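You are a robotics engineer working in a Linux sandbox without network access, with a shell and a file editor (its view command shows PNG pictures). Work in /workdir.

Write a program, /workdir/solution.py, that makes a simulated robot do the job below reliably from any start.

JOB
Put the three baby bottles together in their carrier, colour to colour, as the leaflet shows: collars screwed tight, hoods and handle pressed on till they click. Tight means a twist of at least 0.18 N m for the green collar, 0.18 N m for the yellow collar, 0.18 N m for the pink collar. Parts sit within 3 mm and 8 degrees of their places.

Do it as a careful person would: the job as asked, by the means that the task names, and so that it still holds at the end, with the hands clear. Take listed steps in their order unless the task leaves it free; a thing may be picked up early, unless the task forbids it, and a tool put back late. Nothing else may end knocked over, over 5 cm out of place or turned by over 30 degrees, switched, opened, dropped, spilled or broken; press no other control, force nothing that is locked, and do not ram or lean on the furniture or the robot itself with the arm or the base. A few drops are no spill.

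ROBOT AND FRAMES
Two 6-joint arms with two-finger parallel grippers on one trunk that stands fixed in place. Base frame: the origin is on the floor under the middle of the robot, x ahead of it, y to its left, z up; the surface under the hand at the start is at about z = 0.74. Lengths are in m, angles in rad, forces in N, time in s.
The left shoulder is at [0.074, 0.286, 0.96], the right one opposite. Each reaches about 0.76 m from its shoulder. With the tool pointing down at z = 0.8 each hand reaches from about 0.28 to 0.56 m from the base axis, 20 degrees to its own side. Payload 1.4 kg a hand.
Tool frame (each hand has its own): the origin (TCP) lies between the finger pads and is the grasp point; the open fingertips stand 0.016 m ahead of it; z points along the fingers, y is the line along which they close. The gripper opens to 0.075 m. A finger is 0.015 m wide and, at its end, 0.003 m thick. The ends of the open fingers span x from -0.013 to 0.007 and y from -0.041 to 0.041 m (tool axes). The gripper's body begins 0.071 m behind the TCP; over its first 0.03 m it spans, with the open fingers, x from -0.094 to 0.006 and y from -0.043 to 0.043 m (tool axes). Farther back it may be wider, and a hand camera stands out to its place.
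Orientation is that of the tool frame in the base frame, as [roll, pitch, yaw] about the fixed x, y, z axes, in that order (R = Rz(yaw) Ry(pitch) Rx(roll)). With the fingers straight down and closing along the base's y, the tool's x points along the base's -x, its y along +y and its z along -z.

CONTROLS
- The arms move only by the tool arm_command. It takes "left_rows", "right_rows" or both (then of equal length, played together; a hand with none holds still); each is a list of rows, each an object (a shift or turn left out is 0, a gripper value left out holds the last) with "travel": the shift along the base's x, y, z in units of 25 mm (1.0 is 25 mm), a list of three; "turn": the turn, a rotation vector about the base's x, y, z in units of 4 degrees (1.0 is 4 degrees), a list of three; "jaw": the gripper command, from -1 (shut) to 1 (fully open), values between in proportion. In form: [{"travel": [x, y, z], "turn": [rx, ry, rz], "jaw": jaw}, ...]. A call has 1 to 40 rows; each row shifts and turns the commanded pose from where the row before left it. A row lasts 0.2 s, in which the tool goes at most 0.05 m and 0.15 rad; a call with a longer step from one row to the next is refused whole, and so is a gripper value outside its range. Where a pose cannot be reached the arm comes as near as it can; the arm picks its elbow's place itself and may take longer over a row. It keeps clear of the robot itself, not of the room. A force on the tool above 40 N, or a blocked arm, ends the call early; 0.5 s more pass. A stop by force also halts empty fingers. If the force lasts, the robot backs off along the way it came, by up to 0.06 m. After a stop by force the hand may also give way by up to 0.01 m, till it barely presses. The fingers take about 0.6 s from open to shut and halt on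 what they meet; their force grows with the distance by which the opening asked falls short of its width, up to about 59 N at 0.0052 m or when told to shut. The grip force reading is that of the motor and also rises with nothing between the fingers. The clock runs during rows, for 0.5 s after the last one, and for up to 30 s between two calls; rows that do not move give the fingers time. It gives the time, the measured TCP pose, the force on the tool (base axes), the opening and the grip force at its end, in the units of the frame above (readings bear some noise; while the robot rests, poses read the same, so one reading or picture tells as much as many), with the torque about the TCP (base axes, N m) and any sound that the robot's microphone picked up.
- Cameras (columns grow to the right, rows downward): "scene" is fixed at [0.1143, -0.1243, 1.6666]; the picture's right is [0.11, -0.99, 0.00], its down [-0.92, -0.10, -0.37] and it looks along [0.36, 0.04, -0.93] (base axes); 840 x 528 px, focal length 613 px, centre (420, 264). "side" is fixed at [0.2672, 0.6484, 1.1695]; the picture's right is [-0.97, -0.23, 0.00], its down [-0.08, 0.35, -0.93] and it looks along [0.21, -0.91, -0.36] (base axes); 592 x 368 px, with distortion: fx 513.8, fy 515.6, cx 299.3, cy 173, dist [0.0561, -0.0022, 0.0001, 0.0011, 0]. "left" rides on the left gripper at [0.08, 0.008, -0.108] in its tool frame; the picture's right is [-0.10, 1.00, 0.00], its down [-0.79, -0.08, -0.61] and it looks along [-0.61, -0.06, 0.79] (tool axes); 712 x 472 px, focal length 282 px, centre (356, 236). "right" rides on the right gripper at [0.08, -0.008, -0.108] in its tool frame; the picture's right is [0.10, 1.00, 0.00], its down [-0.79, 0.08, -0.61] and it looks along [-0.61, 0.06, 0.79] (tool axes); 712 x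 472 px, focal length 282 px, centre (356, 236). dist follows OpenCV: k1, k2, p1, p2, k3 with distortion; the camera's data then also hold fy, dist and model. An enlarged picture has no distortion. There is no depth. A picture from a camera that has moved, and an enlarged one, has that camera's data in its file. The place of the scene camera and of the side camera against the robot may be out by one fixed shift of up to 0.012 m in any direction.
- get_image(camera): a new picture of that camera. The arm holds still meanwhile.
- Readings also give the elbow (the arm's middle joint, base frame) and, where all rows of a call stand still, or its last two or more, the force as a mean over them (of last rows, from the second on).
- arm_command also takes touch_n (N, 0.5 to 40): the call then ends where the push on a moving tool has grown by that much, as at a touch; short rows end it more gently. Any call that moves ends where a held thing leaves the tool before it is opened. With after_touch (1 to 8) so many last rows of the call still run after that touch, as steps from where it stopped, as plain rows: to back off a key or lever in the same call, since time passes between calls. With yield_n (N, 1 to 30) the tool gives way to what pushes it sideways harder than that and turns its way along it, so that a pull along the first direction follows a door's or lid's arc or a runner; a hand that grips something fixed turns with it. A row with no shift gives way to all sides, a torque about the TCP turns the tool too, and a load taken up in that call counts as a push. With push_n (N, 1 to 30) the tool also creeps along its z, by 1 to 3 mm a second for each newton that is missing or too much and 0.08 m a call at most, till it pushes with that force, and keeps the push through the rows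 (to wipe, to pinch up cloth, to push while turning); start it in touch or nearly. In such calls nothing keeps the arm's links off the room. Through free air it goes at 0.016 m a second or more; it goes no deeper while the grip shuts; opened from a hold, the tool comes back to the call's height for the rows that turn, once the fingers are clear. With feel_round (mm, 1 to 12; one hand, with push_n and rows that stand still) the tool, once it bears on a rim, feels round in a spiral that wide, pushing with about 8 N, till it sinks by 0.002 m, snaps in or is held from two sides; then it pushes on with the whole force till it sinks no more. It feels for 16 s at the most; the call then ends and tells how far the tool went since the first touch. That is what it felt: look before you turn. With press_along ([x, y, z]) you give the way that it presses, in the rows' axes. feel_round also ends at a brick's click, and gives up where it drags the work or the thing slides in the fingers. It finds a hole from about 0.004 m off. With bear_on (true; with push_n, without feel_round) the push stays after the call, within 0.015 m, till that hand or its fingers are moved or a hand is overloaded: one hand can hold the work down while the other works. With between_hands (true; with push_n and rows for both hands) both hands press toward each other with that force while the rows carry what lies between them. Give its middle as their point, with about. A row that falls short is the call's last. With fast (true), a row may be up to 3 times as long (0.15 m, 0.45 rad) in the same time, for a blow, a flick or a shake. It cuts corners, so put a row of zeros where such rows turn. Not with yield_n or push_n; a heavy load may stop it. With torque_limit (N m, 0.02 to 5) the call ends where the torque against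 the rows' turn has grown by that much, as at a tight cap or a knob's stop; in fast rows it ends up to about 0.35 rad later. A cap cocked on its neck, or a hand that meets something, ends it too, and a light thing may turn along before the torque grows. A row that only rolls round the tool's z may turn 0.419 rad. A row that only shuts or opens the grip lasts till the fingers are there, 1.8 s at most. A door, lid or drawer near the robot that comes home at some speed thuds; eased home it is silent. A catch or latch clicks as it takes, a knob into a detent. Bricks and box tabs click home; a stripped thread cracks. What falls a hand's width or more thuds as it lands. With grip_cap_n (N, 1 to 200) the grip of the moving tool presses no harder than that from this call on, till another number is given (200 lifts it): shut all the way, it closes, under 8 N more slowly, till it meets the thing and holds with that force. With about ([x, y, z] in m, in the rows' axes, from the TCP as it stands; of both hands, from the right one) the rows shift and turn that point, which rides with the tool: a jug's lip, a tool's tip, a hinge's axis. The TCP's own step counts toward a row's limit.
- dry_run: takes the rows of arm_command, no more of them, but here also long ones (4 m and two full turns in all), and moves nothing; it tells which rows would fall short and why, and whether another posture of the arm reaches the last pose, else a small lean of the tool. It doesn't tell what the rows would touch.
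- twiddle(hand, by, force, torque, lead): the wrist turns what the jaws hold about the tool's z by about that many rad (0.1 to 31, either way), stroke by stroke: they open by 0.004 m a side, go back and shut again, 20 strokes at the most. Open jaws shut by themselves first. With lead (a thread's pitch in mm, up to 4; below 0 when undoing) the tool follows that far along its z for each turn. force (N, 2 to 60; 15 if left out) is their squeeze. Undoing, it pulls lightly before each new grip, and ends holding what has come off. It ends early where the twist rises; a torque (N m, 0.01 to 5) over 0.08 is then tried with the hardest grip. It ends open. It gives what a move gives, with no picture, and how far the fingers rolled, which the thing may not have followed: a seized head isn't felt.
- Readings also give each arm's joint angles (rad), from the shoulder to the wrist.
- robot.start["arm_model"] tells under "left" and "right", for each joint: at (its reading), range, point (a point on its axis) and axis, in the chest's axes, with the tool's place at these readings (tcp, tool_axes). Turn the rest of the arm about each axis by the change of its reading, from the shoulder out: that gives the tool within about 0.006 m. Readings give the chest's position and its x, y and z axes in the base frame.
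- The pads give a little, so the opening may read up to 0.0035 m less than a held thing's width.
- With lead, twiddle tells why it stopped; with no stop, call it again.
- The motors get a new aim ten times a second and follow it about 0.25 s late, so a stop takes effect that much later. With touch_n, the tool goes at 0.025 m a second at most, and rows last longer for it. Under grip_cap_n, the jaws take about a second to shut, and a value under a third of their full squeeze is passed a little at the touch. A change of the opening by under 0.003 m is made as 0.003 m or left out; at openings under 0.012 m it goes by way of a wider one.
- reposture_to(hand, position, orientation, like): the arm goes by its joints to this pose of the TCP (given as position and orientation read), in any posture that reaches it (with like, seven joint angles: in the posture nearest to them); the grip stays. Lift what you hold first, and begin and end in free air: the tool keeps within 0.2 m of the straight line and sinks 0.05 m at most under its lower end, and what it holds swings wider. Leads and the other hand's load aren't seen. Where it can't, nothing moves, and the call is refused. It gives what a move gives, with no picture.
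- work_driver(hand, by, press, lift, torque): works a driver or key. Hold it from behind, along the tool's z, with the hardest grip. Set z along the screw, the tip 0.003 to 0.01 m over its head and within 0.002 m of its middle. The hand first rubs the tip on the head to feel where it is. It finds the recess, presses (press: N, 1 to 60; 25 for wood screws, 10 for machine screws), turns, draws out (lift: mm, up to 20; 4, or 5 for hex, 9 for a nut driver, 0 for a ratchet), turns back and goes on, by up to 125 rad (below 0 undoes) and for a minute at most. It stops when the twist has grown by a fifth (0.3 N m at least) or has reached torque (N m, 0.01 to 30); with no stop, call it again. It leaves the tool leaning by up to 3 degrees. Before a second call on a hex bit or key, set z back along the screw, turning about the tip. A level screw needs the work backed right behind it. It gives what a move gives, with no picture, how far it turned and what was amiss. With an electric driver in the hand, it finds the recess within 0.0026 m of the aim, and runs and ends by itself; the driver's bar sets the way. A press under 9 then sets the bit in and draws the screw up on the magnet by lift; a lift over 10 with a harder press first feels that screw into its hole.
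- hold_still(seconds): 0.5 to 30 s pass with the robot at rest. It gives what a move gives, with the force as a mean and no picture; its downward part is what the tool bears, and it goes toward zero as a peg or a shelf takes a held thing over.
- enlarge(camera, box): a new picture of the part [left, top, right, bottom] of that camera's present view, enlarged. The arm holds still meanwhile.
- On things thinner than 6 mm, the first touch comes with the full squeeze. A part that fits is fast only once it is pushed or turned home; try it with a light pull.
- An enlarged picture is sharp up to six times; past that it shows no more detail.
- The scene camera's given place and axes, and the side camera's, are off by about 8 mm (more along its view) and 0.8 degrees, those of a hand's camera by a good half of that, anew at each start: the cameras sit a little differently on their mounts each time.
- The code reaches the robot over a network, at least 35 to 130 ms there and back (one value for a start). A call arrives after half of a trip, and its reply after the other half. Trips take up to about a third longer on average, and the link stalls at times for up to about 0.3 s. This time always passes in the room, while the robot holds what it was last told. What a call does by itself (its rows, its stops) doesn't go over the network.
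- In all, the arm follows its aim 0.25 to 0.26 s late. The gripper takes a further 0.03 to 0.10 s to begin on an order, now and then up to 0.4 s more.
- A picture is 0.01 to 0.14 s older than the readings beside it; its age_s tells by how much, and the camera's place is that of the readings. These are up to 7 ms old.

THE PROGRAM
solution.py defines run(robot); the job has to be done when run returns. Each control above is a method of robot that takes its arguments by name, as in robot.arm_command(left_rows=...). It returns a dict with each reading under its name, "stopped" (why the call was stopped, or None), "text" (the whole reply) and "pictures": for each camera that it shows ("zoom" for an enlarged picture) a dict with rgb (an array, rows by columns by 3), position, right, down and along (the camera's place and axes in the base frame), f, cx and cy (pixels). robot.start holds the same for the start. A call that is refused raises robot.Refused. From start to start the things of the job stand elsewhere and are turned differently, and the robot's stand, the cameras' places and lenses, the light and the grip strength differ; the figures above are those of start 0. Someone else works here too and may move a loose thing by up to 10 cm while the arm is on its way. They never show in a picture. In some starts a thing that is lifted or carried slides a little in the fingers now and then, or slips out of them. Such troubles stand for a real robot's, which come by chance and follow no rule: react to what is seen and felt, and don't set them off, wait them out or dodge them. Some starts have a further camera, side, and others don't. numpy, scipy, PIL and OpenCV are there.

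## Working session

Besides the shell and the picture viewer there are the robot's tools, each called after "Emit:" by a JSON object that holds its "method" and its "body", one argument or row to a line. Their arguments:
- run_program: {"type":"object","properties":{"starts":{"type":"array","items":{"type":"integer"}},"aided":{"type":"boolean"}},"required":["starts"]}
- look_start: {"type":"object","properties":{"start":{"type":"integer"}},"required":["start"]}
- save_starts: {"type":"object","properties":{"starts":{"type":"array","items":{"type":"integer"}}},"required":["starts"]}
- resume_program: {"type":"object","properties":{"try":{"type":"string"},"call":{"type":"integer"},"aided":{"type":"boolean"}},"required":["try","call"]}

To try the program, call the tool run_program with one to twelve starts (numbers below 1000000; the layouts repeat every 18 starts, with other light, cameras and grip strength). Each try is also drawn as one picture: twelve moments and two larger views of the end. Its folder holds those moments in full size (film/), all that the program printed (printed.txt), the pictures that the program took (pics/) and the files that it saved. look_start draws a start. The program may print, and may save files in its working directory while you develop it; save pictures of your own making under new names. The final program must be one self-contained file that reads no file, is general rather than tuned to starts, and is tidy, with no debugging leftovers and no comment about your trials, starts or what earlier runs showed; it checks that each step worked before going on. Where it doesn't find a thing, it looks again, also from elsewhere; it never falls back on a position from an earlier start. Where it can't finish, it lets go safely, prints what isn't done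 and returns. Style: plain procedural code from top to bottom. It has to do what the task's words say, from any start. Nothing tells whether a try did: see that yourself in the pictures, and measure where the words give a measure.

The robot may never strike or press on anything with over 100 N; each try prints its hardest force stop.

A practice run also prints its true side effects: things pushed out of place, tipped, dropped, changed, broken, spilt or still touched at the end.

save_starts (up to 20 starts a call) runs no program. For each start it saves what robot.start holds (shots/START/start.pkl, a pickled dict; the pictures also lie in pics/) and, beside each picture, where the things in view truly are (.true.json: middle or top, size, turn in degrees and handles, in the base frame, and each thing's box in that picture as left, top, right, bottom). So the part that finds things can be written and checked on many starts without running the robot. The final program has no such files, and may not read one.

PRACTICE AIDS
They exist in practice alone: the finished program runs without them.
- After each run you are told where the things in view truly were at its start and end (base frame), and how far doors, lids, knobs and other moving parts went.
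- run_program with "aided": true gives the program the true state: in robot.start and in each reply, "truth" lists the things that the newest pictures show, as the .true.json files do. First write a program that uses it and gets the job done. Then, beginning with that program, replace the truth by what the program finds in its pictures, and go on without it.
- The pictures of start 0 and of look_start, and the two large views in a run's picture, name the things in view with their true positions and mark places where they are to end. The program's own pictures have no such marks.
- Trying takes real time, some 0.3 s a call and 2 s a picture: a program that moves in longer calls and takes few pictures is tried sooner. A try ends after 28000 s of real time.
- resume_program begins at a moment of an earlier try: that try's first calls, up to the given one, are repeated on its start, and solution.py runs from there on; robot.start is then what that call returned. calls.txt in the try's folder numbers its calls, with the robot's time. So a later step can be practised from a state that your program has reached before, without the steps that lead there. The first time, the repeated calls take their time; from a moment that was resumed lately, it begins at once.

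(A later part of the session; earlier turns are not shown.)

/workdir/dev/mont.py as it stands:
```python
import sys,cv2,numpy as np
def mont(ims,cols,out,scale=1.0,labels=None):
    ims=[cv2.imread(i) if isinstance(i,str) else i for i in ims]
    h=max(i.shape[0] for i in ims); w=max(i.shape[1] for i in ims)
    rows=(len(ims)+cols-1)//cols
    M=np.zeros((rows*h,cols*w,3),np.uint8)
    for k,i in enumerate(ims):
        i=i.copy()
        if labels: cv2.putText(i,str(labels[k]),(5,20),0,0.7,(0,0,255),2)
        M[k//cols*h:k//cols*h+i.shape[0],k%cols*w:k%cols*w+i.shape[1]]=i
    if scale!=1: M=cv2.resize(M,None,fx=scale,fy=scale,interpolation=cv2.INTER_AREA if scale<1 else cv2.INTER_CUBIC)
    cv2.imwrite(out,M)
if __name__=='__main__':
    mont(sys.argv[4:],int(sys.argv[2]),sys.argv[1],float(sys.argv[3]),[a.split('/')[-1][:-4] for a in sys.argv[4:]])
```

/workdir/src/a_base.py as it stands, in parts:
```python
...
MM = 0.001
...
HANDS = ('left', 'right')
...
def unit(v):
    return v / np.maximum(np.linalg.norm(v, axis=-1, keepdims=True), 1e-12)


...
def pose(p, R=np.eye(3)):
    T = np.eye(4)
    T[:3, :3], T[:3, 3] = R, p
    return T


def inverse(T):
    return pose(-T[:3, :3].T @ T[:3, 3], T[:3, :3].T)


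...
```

```bash
cd /workdir; cat > src/b_shapes.py <<'E'
from a_base import *
# ---------------------------------------------------------------- the parts' shapes

# (radius, height) in mm, from the middle of the underside round the outside to the top or to the rim of the bore
PROFILES = {
    'bottle': [(0, 0), (21, 0), (23.2, 1), (24, 3), (24, 86), (23.3, 90), (21.5, 94), (18.5, 97.5), (17.3, 100),
               (17.3, 111.5), (16.8, 112), (14, 112)],
    'vent': [(0, 0), (13.6, 0), (13.6, 12), (17, 12), (17, 13.5), (8.3, 13.5), (8.3, 16.3), (7.5, 17), (3, 17)],
    'teat': [(0, 0), (17, 0), (17, 2.5), (11.6, 2.5), (11.5, 8), (10.5, 15), (5, 25), (4.9, 28), (5.4, 31), (4.8, 34), (0, 36)],
    'collar': [(0, 0), (22.2, 0), (22.2, 10), (19.8, 10), (19.8, 17.4), (19.2, 18), (12, 18)],
    'hood': [(0, 0), (22.4, 0), (22.4, 12), (16.7, 40), (14.4, 44.7), (0, 44.7)],
    'handle': [(0, 0), (15, 0), (15, 2), (8.8, 18), (7, 18), (7, 150), (15, 161), (15, 170), (11.5, 175), (0, 175)],
    'ring': [(0, 0), (27.5, 0), (27.5, 20.5), (27, 21), (24.6, 21)],
    'peg': [(0, 0), (5, 0), (5, 17), (4, 18), (0, 18)],
}
COLOURS = ('green', 'yellow', 'pink')
PLATE = 6 * MM
RING_AT = {colour: np.array([x * MM, -19.8 * MM, PLATE]) for colour, x in zip(COLOURS, (-76, 0, 76))}
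PEG_AT = np.array([0, 35.2 * MM, PLATE])
# middle and half width of the hue in degrees, least saturation
HUES = {'green': (135, 30, 0.14), 'yellow': (50, 13, 0.3), 'pink': (340, 22, 0.13), 'blue': (213, 16, 0.42), 'amber': (34, 10, 0.33)}


def make_shape(profile):
    points = np.array(profile, float) * MM
    steps = np.diff(points, axis=0)
    normals = unit(np.c_[steps[:, 1], -steps[:, 0]])
    if points[-1, 0] > 0:
        normals = np.r_[normals, [[-1.0, 0.0]]]
    heights = np.linspace(0, points[:, 1].max(), 400)
    radii = np.zeros_like(heights)
    for i in np.flatnonzero(steps[:, 1] > 0):
        span = (heights >= points[i, 1]) & (heights <= points[i + 1, 1])
        radii[span] = np.maximum(radii[span], np.interp(heights[span], points[i:i + 2, 1], points[i:i + 2, 0]))
    return {'points': points, 'normals': normals, 'heights': heights, 'radii': radii, 'height': heights[-1], 'radius': radii.max()}


SHAPES = {kind: make_shape(profile) for kind, profile in PROFILES.items()}


def covers(shape, foot, axis, points, eye, margin, behind=False):
    """Which points the part hides from the eye or, with behind, which points have the part as their backdrop."""
    ray = unit(eye - points) * (-1 if behind else 1)
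    offset = points - foot
    z0, dz = offset @ axis, ray @ axis
    flat0, flat = offset - np.outer(z0, axis), ray - np.outer(dz, axis)
    a, b, c = np.maximum((flat * flat).sum(1), 1e-9), (flat0 * flat).sum(1), (flat0 * flat0).sum(1)
    root = np.sqrt(np.maximum(b * b - a * (c - (shape['radius'] + max(margin, 0)) ** 2), 0))
    dz = np.where(abs(dz) < 1e-6, 1e-6, dz)
    ends = np.sort([-z0 / dz, (shape['height'] - z0) / dz], axis=0)
    enter = np.maximum(np.maximum((-b - root) / a, ends[0]), 0.5 * MM)
    leave = np.minimum(np.minimum((-b + root) / a, ends[1]), np.inf if behind else np.linalg.norm(eye - points, axis=1))
    hit = np.zeros(len(points), bool)
    k = np.flatnonzero(leave > enter)
    if len(k):
        t = enter[k, None] + (leave - enter)[k, None] * np.linspace(0.01, 0.99, 40)
        radius = np.sqrt(np.maximum(a[k, None] * t * t + 2 * b[k, None] * t + c[k, None], 0))
        hit[k] = (radius < np.interp(z0[k, None] + t * dz[k, None], shape['heights'], shape['radii']) + margin).any(1)
    return hit


def outline(shape, foot, axis, eye, gap):
    """Points on the outline that the eye sees, the way along it, the way out of the part, and which lie on the bore."""
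    rise = (eye - foot) @ axis
    near = eye - foot - rise * axis + 1e-7
    distance, near = np.linalg.norm(near), unit(near)
    side = np.cross(axis, near)
    P, N = shape['points'], shape['normals']
    rows = []
    for i in range(1, len(N)):
        if N[i - 1, 0] * N[i, 1] <= N[i - 1, 1] * N[i, 0]:
            continue
        (r, z), bore = P[i], i == len(P) - 1
        angle = np.linspace(0, 2 * np.pi, max(12, int(2 * np.pi * r / gap)), endpoint=False)
        below, above = (n[0] * (distance * np.cos(angle) - r) + n[1] * (rise - z) > 0 for n in N[i - 1:i + 1])
        angle = angle[below if bore else below != above]
        out = np.outer(np.cos(angle), near) + np.outer(np.sin(angle), side)
        n = N[i - 1] + N[i]
        rows.append(np.c_[foot + z * axis + r * out, np.cross(axis, out), -out if bore else n[0] * out + n[1] * axis, 0 * angle + bore])
    for i in range(len(P) - 1):
        if abs(N[i, 0]) < 1e-6:
            continue
        cosine = (N[i, 0] * P[i, 0] - N[i, 1] * (rise - P[i, 1])) / (N[i, 0] * distance)
        step = P[i + 1] - P[i]
        count = int(np.linalg.norm(step) / gap + 0.5)
        if abs(cosine) >= 1 or not count:
            continue
        spots = P[i] + np.outer((np.arange(count) + 0.5) / count, step)
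        for sign in (-1, 1):
            out = cosine * near + sign * np.sqrt(1 - cosine ** 2) * side
            ways = np.r_[unit(step[0] * out + step[1] * axis), N[i, 0] * out + N[i, 1] * axis, 0]
            rows.append(np.c_[foot + spots @ np.array([out, axis]), np.tile(ways, (count, 1))])
    rows = np.concatenate(rows)
    points, outward, bore = rows[:, :3], unit(rows[:, 6:9]), rows[:, 9] > 0
    keep = ~covers(shape, foot, axis, points, eye, -0.2 * MM)
    keep &= bore | ~covers(shape, foot, axis, points + 0.6 * MM * outward, eye, -0.2 * MM, behind=True)
    return {'points': points[keep], 'along': rows[keep, 3:6], 'outward': outward[keep], 'bore': bore[keep]}


def only(edge, keep):
    return {name: values[keep] for name, values in edge.items()}


# ---------------------------------------------------------------- pictures

def project(view, points):
    """Pixel places and depths of points."""
    local = (points - view['T'][:3, 3]) @ view['T'][:3, :3]
    return view['centre'] + view['f'] * local[..., :2] / np.maximum(local[..., 2:], MM), local[..., 2]


def in_picture(view, pixels, depth, border=2):
    size = np.array(view['rgb'].shape[1::-1])
    return (depth > 0.02) & ((pixels > border) & (pixels < size - 1 - border)).all(-1)


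def likeness(rgb, colour):
    """How well each pixel fits a colour, from 0 to 1."""
    hsv = cv2.cvtColor(np.ascontiguousarray(rgb, np.float32), cv2.COLOR_RGB2HSV)
    hue, saturation, value = hsv[..., 0], hsv[..., 1], hsv[..., 2]
    if colour == 'black':
        return np.clip((0.4 - value) / 0.1, 0, 1)
    if colour == 'white':
        return np.clip((0.3 - saturation) / 0.1, 0, 1) * np.clip((value - 0.3) / 0.15, 0, 1)
    middle, width, least = HUES[colour]
    off = abs((hue - middle + 180) % 360 - 180)
    return np.clip((1.4 * width - off) / (0.5 * width), 0, 1) * np.clip((saturation - least) / 0.1, 0, 1) * np.clip((value - 0.1) / 0.1, 0, 1)


def sample(image, pixels):
    """The image's values at pixel places of any shape."""
    flat = pixels.reshape(len(pixels), -1, 2).astype(np.float32)
    values = cv2.remap(image, flat[..., 0], flat[..., 1], cv2.INTER_LINEAR, borderMode=cv2.BORDER_REPLICATE)
    return values.reshape(pixels.shape[:-1] + image.shape[2:])


def edge_normals(view, edge):
    """Pixel places of outline points and the way out of the part in the picture."""
    pixels = project(view, edge['points'])[0]
    normals = unit(project(view, edge['points'] + 1e-4 * edge['along'])[0] - pixels)[:, ::-1] * [1, -1]
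    outward = project(view, edge['points'] + 1e-4 * edge['outward'])[0] - pixels
    return pixels, normals * np.where((outward * normals).sum(1) < 0, -1, 1)[:, None]


def match_edges(view, edge, colour, reach):
    """Seeks the part's border within reach pixels of each outline point: where it lies along the normal, and how surely."""
    pixels, normals = edge_normals(view, edge)
    steps = np.arange(-int(reach) - 4, int(reach) + 5.0)
    strips = (pixels[:, None, None] + steps[:, None, None] * normals[:, None, None]
              + np.array([-1.0, 0, 1])[:, None] * (normals[:, ::-1] * [1, -1])[:, None, None])
    rgb = sample(view['rgb'], strips).mean(2)
    like = likeness(rgb, colour)
    change = np.linalg.norm(rgb[:, 2:] - rgb[:, :-2], axis=2)
    middle, offsets = change[:, 3:-3], steps[4:-4]
    inside, outside = np.maximum(like[:, 2:-6], like[:, 1:-7]), np.minimum(like[:, 6:-2], like[:, 7:-1])
    score = ((middle >= change[:, 2:-4]) & (middle > change[:, 4:-2])) * np.minimum(middle / 0.12, 1) * (0.1 + inside)
    score *= np.where(edge['bore'][:, None], 1, 1 - 0.7 * outside) * (0.7 + 0.3 * np.minimum(middle / 0.4, 1))
    score *= np.exp(-0.5 * (offsets / (0.8 * reach)) ** 2)
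    rows, best = np.arange(len(pixels)), score.argmax(1)
    a, b, c = change[rows, best + 2], change[rows, best + 3], change[rows, best + 4]
    found = offsets[best] + np.clip(0.5 * (a - c) / np.minimum(a - 2 * b + c, -1e-6), -0.5, 0.5)
    sure = score[rows, best]
    return {'points': edge['points'], 'normals': normals, 'goal': (pixels * normals).sum(1) + found,
            'weight': (sure > 0.15) * np.minimum(1.5 * sure, 1)}


def misfit(view, points, match):
    """By how many pixels each point misses its border, and how a twist of the part changes that."""
    pixels, depth = project(view, points)
    normals = match['normals']
    slope = np.c_[normals * view['f'], -((pixels - view['centre']) * normals).sum(1)] / depth[:, None] @ view['T'][:3, :3].T
    return match['goal'] - (pixels * normals).sum(1), np.c_[slope, np.cross(points, slope)]
E
cat > dev/fing.py <<'E'
import sys,pickle; sys.path.insert(0,'/workdir/src'); sys.path.insert(0,'/workdir/dev')
from b_shapes import *
from mont import mont
from scipy.optimize import least_squares
def mkview(pic,r,h):
    Th=pose(r[h+'_position'],Rotation.from_euler('xyz',r[h+'_orientation']).as_matrix())
    Tc=pose(pic['position'],Rotation.from_matrix(np.array([pic['right'],pic['down'],pic['along']]).T).as_matrix())
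    return {'rgb':pic['rgb'].astype(np.float32)/255,'T':inverse(Th)@Tc,'f':pic['f'],'centre':np.array([pic['cx'],pic['cy']])-.5,'w':r[h+'_width'],'h':h}
z=pickle.load(open('/workdir/runs/006_start9/z.pkl','rb'))
V=[mkview(*z[k,j],'left') for k in('jaw','zoom') for j in (1,.5,0,-.5,-1)]
if __name__=='__main__':
    for v in V: print(v['T'][:3].round(4).tolist(),v['f'],v['centre'],v['w'])
    for s in range(4):
        st=pickle.load(open(f'/workdir/shots/{s}/start.pkl','rb'))
        for h in HANDS:
            v=mkview(st['pictures'][h],st,h); print(s,h,v['T'][:3].round(4).tolist(),v['f'],v['rgb'].shape)
    ims=[(np.clip(V[i]['rgb'][:,:,::-1]*1.0,0,1)**.5*255).astype(np.uint8) for i in (7,9)]
    ims.append(cv2.resize((V[2]['rgb'][170:406,180:536,::-1]**.5*255).astype(np.uint8),None,fx=2,fy=2,interpolation=cv2.INTER_CUBIC))
    ims.append(cv2.resize((V[4]['rgb'][170:406,180:536,::-1]**.5*255).astype(np.uint8),None,fx=2,fy=2,interpolation=cv2.INTER_CUBIC))
    mont(ims,2,'/workdir/view/a.png')
E
python3 dev/fing.py
```

```text
[[-0.0973, -0.7877, -0.6083, 0.0809], [0.9953, -0.0766, -0.06, 0.0081], [0.0006, -0.6113, 0.7914, -0.1068]] 281.6 [355.5 235.5] 0.075
[[-0.0973, -0.7876, -0.6084, 0.0809], [0.9953, -0.0768, -0.0598, 0.008], [0.0004, -0.6113, 0.7914, -0.1068]] 281.6 [355.5 235.5] 0.056
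[[-0.0973, -0.7876, -0.6084, 0.0809], [0.9953, -0.0769, -0.0597, 0.008], [0.0003, -0.6114, 0.7914, -0.1068]] 281.6 [355.5 235.5] 0.038
[[-0.0974, -0.7876, -0.6085, 0.0811], [0.9952, -0.077, -0.0597, 0.0079], [0.0002, -0.6114, 0.7913, -0.1065]] 281.6 [355.5 235.5] 0.019
[[-0.0974, -0.7875, -0.6085, 0.081], [0.9952, -0.077, -0.0598, 0.008], [0.0002, -0.6114, 0.7913, -0.1064]] 281.6 [355.5 235.5] 0.0
[[-0.0973, -0.7877, -0.6083, 0.0809], [0.9953, -0.0766, -0.06, 0.0081], [0.0006, -0.6113, 0.7914, -0.1068]] 830.8 [355.5 194.2] 0.075
[[-0.0973, -0.7876, -0.6084, 0.0809], [0.9953, -0.0768, -0.0598, 0.008], [0.0004, -0.6113, 0.7914, -0.1068]] 830.8 [355.5 194.2] 0.056
[[-0.0973, -0.7876, -0.6084, 0.0809], [0.9953, -0.0769, -0.0597, 0.008], [0.0003, -0.6114, 0.7914, -0.1068]] 830.8 [355.5 194.2] 0.038
[[-0.0974, -0.7876, -0.6085, 0.0811], [0.9952, -0.077, -0.0597, 0.0079], [0.0002, -0.6114, 0.7913, -0.1065]] 830.8 [355.5 194.2] 0.019
[[-0.0974, -0.7875, -0.6085, 0.081], [0.9952, -0.077, -0.0598, 0.008], [0.0002, -0.6114, 0.7913, -0.1064]] 830.8 [355.5 194.2] 0.0
0 left [[-0.0984, -0.7876, -0.6083, 0.0794], [0.9951, -0.0774, -0.0608, 0.0081], [0.0008, -0.6113, 0.7914, -0.1073]] 281.6 (472, 712, 3)
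0 right [[0.0963, -0.7866, -0.6099, 0.0794], [0.9954, 0.0757, 0.0595, -0.0069], [-0.0007, -0.6128, 0.7903, -0.1074]] 281.6 (472, 712, 3)
1 left [[-0.0983, -0.787, -0.609, 0.0803], [0.9952, -0.0771, -0.0609, 0.0077], [0.0009, -0.6121, 0.7908, -0.1069]] 281.6 (472, 712, 3)
1 right [[0.0974, -0.7873, -0.6088, 0.081], [0.9952, 0.0771, 0.0595, -0.0083], [0.0001, -0.6117, 0.7911, -0.1075]] 281.6 (472, 712, 3)
2 left [[-0.0988, -0.7866, -0.6095, 0.0801], [0.9951, -0.0776, -0.0611, 0.0081], [0.0007, -0.6125, 0.7905, -0.107]] 281.6 (472, 712, 3)
2 right [[0.097, -0.7867, -0.6097, 0.081], [0.9953, 0.0773, 0.0587, -0.0077], [0.001, -0.6125, 0.7905, -0.1075]] 281.6 (472, 712, 3)
3 left [[-0.0982, -0.7879, -0.6079, 0.0795], [0.9952, -0.0777, -0.06, 0.0083], [0.0001, -0.6109, 0.7917, -0.1069]] 281.6 (472, 712, 3)
3 right [[0.0963, -0.7883, -0.6077, 0.0793], [0.9953, 0.0763, 0.0588, -0.0067], [-0.0, -0.6105, 0.792, -0.1078]] 281.6 (472, 712, 3)
```

View /workdir/view/a.png

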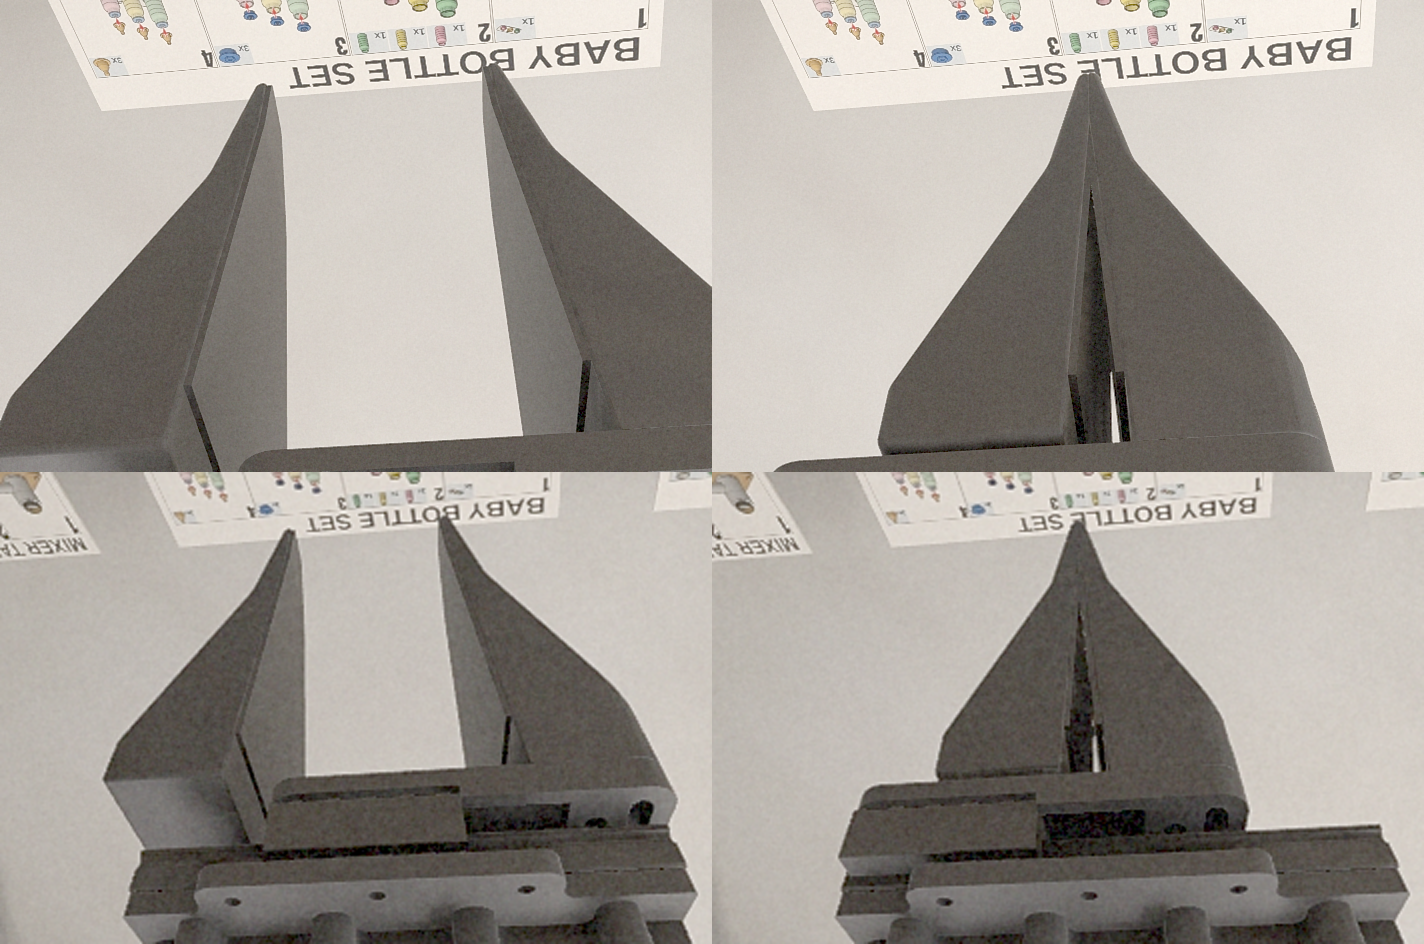

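```bash
cd /workdir; cat > dev/fing2.py <<'E'
from fing import *
# outer: (x,t,z) ; inner back edge
def model(a):
    outer=np.array([[6.5,a[0],a[1]],[6.5,a[2],a[3]],[6.5,a[4],-42]])*MM
    tip=np.array([[6.5,0,a[1]],outer[0]/MM])*MM
    inner=np.array([[a[5],0,16],[-13,a[6],8],[-26,a[7],-8],[-40,a[8],-20]])*MM
    return outer,tip,inner
def edges(a,w):
    rows=[]
    outer,tip,inner=model(a)
    for sg in(-1,1):
        for poly,out,ns in((outer,[0,1,0],(14,16)),(tip,[0,0,1],(2,)),(inner,[-.3,-1,0],(4,8,6))):
            for i,n in enumerate(ns):
                t=(np.arange(n)+1)/(n+1); d=poly[i+1]-poly[i]
                X=(poly[i]+np.outer(t,d)+[0,w/2,0])*[1,sg,1]
                rows.append(np.c_[X,np.tile(unit(d*[1,sg,1]),(n,1)),np.tile(np.array(out)*[1,sg,1],(n,1))])
    r=np.concatenate(rows); return {'points':r[:,:3],'along':r[:,3:6],'outward':r[:,6:],'bore':np.zeros(len(r),bool)}
groups=[V]
for s in range(18):
    st=pickle.load(open(f'/workdir/shots/{s}/start.pkl','rb'))
    for h in HANDS: groups.append([mkview(st['pictures'][h],st,h)])
for g in groups:
    for v in g: v['T0']=g[0]['T'].copy()
a=np.array([2.3,16,6.6,-9,20.5,-6,0,.3,1.])
X=np.zeros((len(groups),6)); X[0,:3]=-np.array([2,4.5,4.5])*MM
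sig=np.array([.0035]*3+[.005]*3)
def cam(v,x): v['T']=pose(v['T0'][:3,3]+x[:3],rot(x[3:])@v['T0'][:3,:3])
for it,reach in enumerate((20,14,9,6,4,3,3,2,2,2)):
    M=[]
    for g,x in zip(groups,X):
        for v in g: cam(v,x); v['m']=match_edges(v,edges(a,v['w']),'black',reach); v['m']['weight']*=in_picture(v,*project(v,v['m']['points']))
    def res(g,x,a):
        r=[]
        for v in g:
            cam(v,x); r.append(misfit(v,edges(a,v['w'])['points'],v['m'])[0]*np.sqrt(v['m']['weight']))
        return np.concatenate(r)
    for inner in range(3):
        n=len(a)+6*len(groups); H=np.zeros((n,n)); G=np.zeros(n)
        H[:9,:9]=np.eye(9)*(1e4 if it<4 else .05)
        for k,(g,x) in enumerate(zip(groups,X)):
            r=res(g,x,a); J=np.array([(res(g,x,a+e*.01)-r)/.01 for e in np.eye(9)]+[(res(g,x+e*1e-5,a)-r)/1e-5 for e in np.eye(6)]).T
            sc=max(.6,reach*.3); w=1/(1+(r/sc)**2)**2/sc**2/4
            ix=np.r_[0:9,9+6*k:15+6*k]; H[np.ix_(ix,ix)]+=J.T@(J*w[:,None]); G[ix]-=J.T@(w*r)
            ix=ix[9:]; H[ix,ix]+=1/sig**2; G[ix]-=x/sig**2
        d=np.linalg.solve(H,G); a=a+d[:9]; X=X+d[9:].reshape(-1,6)
    print(it,a.round(2),X.mean(0).round(4),X.std(0).round(4))
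ims=[]
for k,(g,x) in enumerate(zip(groups,X)):
    r=res(g,x,a); w=np.concatenate([v['m']['weight'] for v in g]); print(k,(x*1e3).round(1),((abs(r)<1)&(w>.3)).mean().round(2))
for v in [V[7],V[9]]+[g[0] for g in groups[1:5]]:
    s=1 if v['f']>400 else 2; o=np.array([0,0] if s==1 else [180,150])
    im=(v['rgb'][:,:,::-1]**.5*255).astype(np.uint8)
    if s==2: im=cv2.resize(im[150:386,180:536],None,fx=2,fy=2,interpolation=cv2.INTER_CUBIC)
    im=np.ascontiguousarray(im)
    for u in project(v,edges(a,v['w'])['points'])[0]: cv2.circle(im,tuple(int(t) for t in((u-o+.5)*s-.5)*8),8,(0,0,255),-1,cv2.LINE_AA,3)
    ims.append(im)
mont(ims,2,'/workdir/view/a.png')
E
cd dev; python3 fing2.py
```

```text
0 [ 2.3 16.   6.6 -9.  20.5 -6.  -0.   0.3  1. ] [-0.0001  0.0001  0.0004  0.0001 -0.     -0.    ] [0.0026 0.0021 0.0014 0.0005 0.0006 0.0006]
1 [ 2.3 16.   6.6 -9.  20.5 -6.  -0.   0.3  1. ] [-0.0001  0.0001  0.0006  0.0001 -0.     -0.0001] [0.0029 0.0024 0.0019 0.0007 0.0007 0.0006]
2 [ 2.30e+00  1.60e+01  6.60e+00 -9.00e+00  2.05e+01 -6.00e+00 -1.00e-02
  3.00e-01  1.01e+00] [-0.0001  0.0002  0.001   0.0002 -0.0001 -0.0001] [0.0031 0.0025 0.0025 0.001  0.0007 0.0007]
3 [ 2.310e+00  1.600e+01  6.610e+00 -9.000e+00  2.049e+01 -6.000e+00
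 -1.000e-02  3.000e-01  1.010e+00] [-0.0001  0.0001  0.0011  0.0002 -0.0002 -0.    ] [0.0032 0.0026 0.0029 0.0014 0.0008 0.0009]
4 [  2.59  16.11   7.35 -10.52  20.55  -4.67  -0.04   0.46   1.87] [ 0.0003  0.0002  0.0004  0.0005  0.0002 -0.0001] [0.0034 0.0026 0.0035 0.0021 0.0009 0.0012]
5 [ 2.650e+00  1.633e+01  7.470e+00 -1.055e+01  2.068e+01 -4.570e+00
 -2.000e-02  4.700e-01  1.910e+00] [ 0.0004  0.0002  0.0004  0.0006  0.0002 -0.0001] [0.0034 0.0026 0.0036 0.0026 0.0011 0.0014]
6 [ 2.660e+00  1.634e+01  7.490e+00 -1.057e+01  2.069e+01 -4.530e+00
 -2.000e-02  4.700e-01  1.920e+00] [ 0.0004  0.0002  0.0004  0.0006  0.0003 -0.0001] [0.0034 0.0026 0.0037 0.0026 0.0011 0.0014]
7 [ 2.670e+00  1.647e+01  7.500e+00 -1.044e+01  2.076e+01 -4.580e+00
 -2.000e-02  4.800e-01  1.930e+00] [ 0.0005  0.0002  0.0004  0.0007  0.0003 -0.0001] [0.0034 0.0026 0.0038 0.0032 0.0015 0.0017]
8 [ 2.680e+00  1.649e+01  7.510e+00 -1.043e+01  2.077e+01 -4.580e+00
 -2.000e-02  4.800e-01  1.940e+00] [ 0.0005  0.0002  0.0004  0.0007  0.0003 -0.0001] [0.0035 0.0026 0.0038 0.0033 0.0015 0.0017]
9 [ 2.680e+00  1.649e+01  7.510e+00 -1.042e+01  2.078e+01 -4.570e+00
 -2.000e-02  4.800e-01  1.940e+00] [ 0.0005  0.0002  0.0004  0.0007  0.0003 -0.0001] [0.0035 0.0026 0.0038 0.0033 0.0015 0.0017]
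0 [ 0.1 -3.4 -8.5  5.7 -1.5  4. ] 0.78
1 [ 3.3  6.5 -0.9 -4.5 -1.3  0.4] 0.97
2 [-1.5  3.2  5.3 -1.3 -0.5 -0.4] 0.97
3 [-6.2  0.6  2.8 -1.9 -2.3  0.8] 0.43
4 [ 2.  -0.4  2.4  0.7  0.7 -0.1] 0.82
5 [ 2.   1.5  1.8  3.1  2.3 -2.4] 0.98
6 [ 0.3 -1.8  0.9 -2.8 -0.4  2.3] 0.92
7 [-5.5 -0.1 -0.4 -2.2 -0.7  1.2] 0.85
8 [ 1.  -0.5 -3.2 -1.  -0.9  1.2] 0.76
9 [ 1.7 -0.3 -0.5  6.1 -0.1 -3.1] 0.95
10 [ 3.3 -1.1  0.4 -1.7  2.8  1.4] 0.92
11 [-1.4  0.8  1.4 -0.   0.1 -0.3] 0.34
12 [ 4.9  1.2 -3.7  3.4  0.6 -2.1] 0.99
13 [ 4.  -3.   0.1  4.5  2.8 -0.9] 0.75
14 [ 6.3  0.4 -5.3 -3.5 -0.2  1.4] 0.98
15 [-2.4 -0.5  1.6  1.3 -1.4 -0.9] 0.53
16 [-0.1 -0.4  0.3  5.3 -0.3 -2.3] 0.82
17 [ 8.8  0.6 -5.6  4.1  2.2 -1.5] 0.86
18 [ 0.6  1.7  3.8 -3.4  4.4  1.2] 0.94
19 [ 0.5 -4.3 -8.3  1.9  0.2  0.8] 0.89
20 [-5.  -1.5  3.8  4.5  2.9 -1.6] 0.98
21 [ 2.7  0.5  0.1  2.2  1.5 -1.3] 0.78
22 [-1.2  7.6  3.4 -2.8 -0.2 -0.9] 0.63
23 [ 1.2 -1.2  6.3  1.3 -0.1 -0.5] 0.97
24 [ 3.3  0.9 -1.8 -2.2 -0.4  0.4] 0.87
25 [ 0.8 -0.7 -2.2  2.1 -1.1 -0.9] 0.95
26 [-5.   3.5  0.5 -8.4 -1.   4.2] 0.98
27 [-0.6  3.4  1.1  2.7 -0.5 -2.3] 0.92
28 [ 0.9 -4.3  3.3  1.3  3.4  0.6] 0.96
29 [ 2.6  1.6 -0.8  3.1  0.8 -1.6] 0.9
30 [-5.  -0.1  8.3  2.6  0.3 -1.3] 0.98
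31 [-0.5  0.1  0.4  2.1 -0.5 -0.9] 0.95
32 [-0.7 -2.7 -3.9 -3.4 -0.9  2.6] 0.71
33 [ 2.3  0.1 -1.3  3.7  0.9 -1.2] 0.91
34 [-4.4 -1.   7.   4.1  1.  -1.5] 0.92
35 [ 6.6 -4.3  3.1 -1.2 -0.4  2.1] 0.87
36 [-2.2  4.1  4.2  1.2 -0.4 -1.7] 0.88
```

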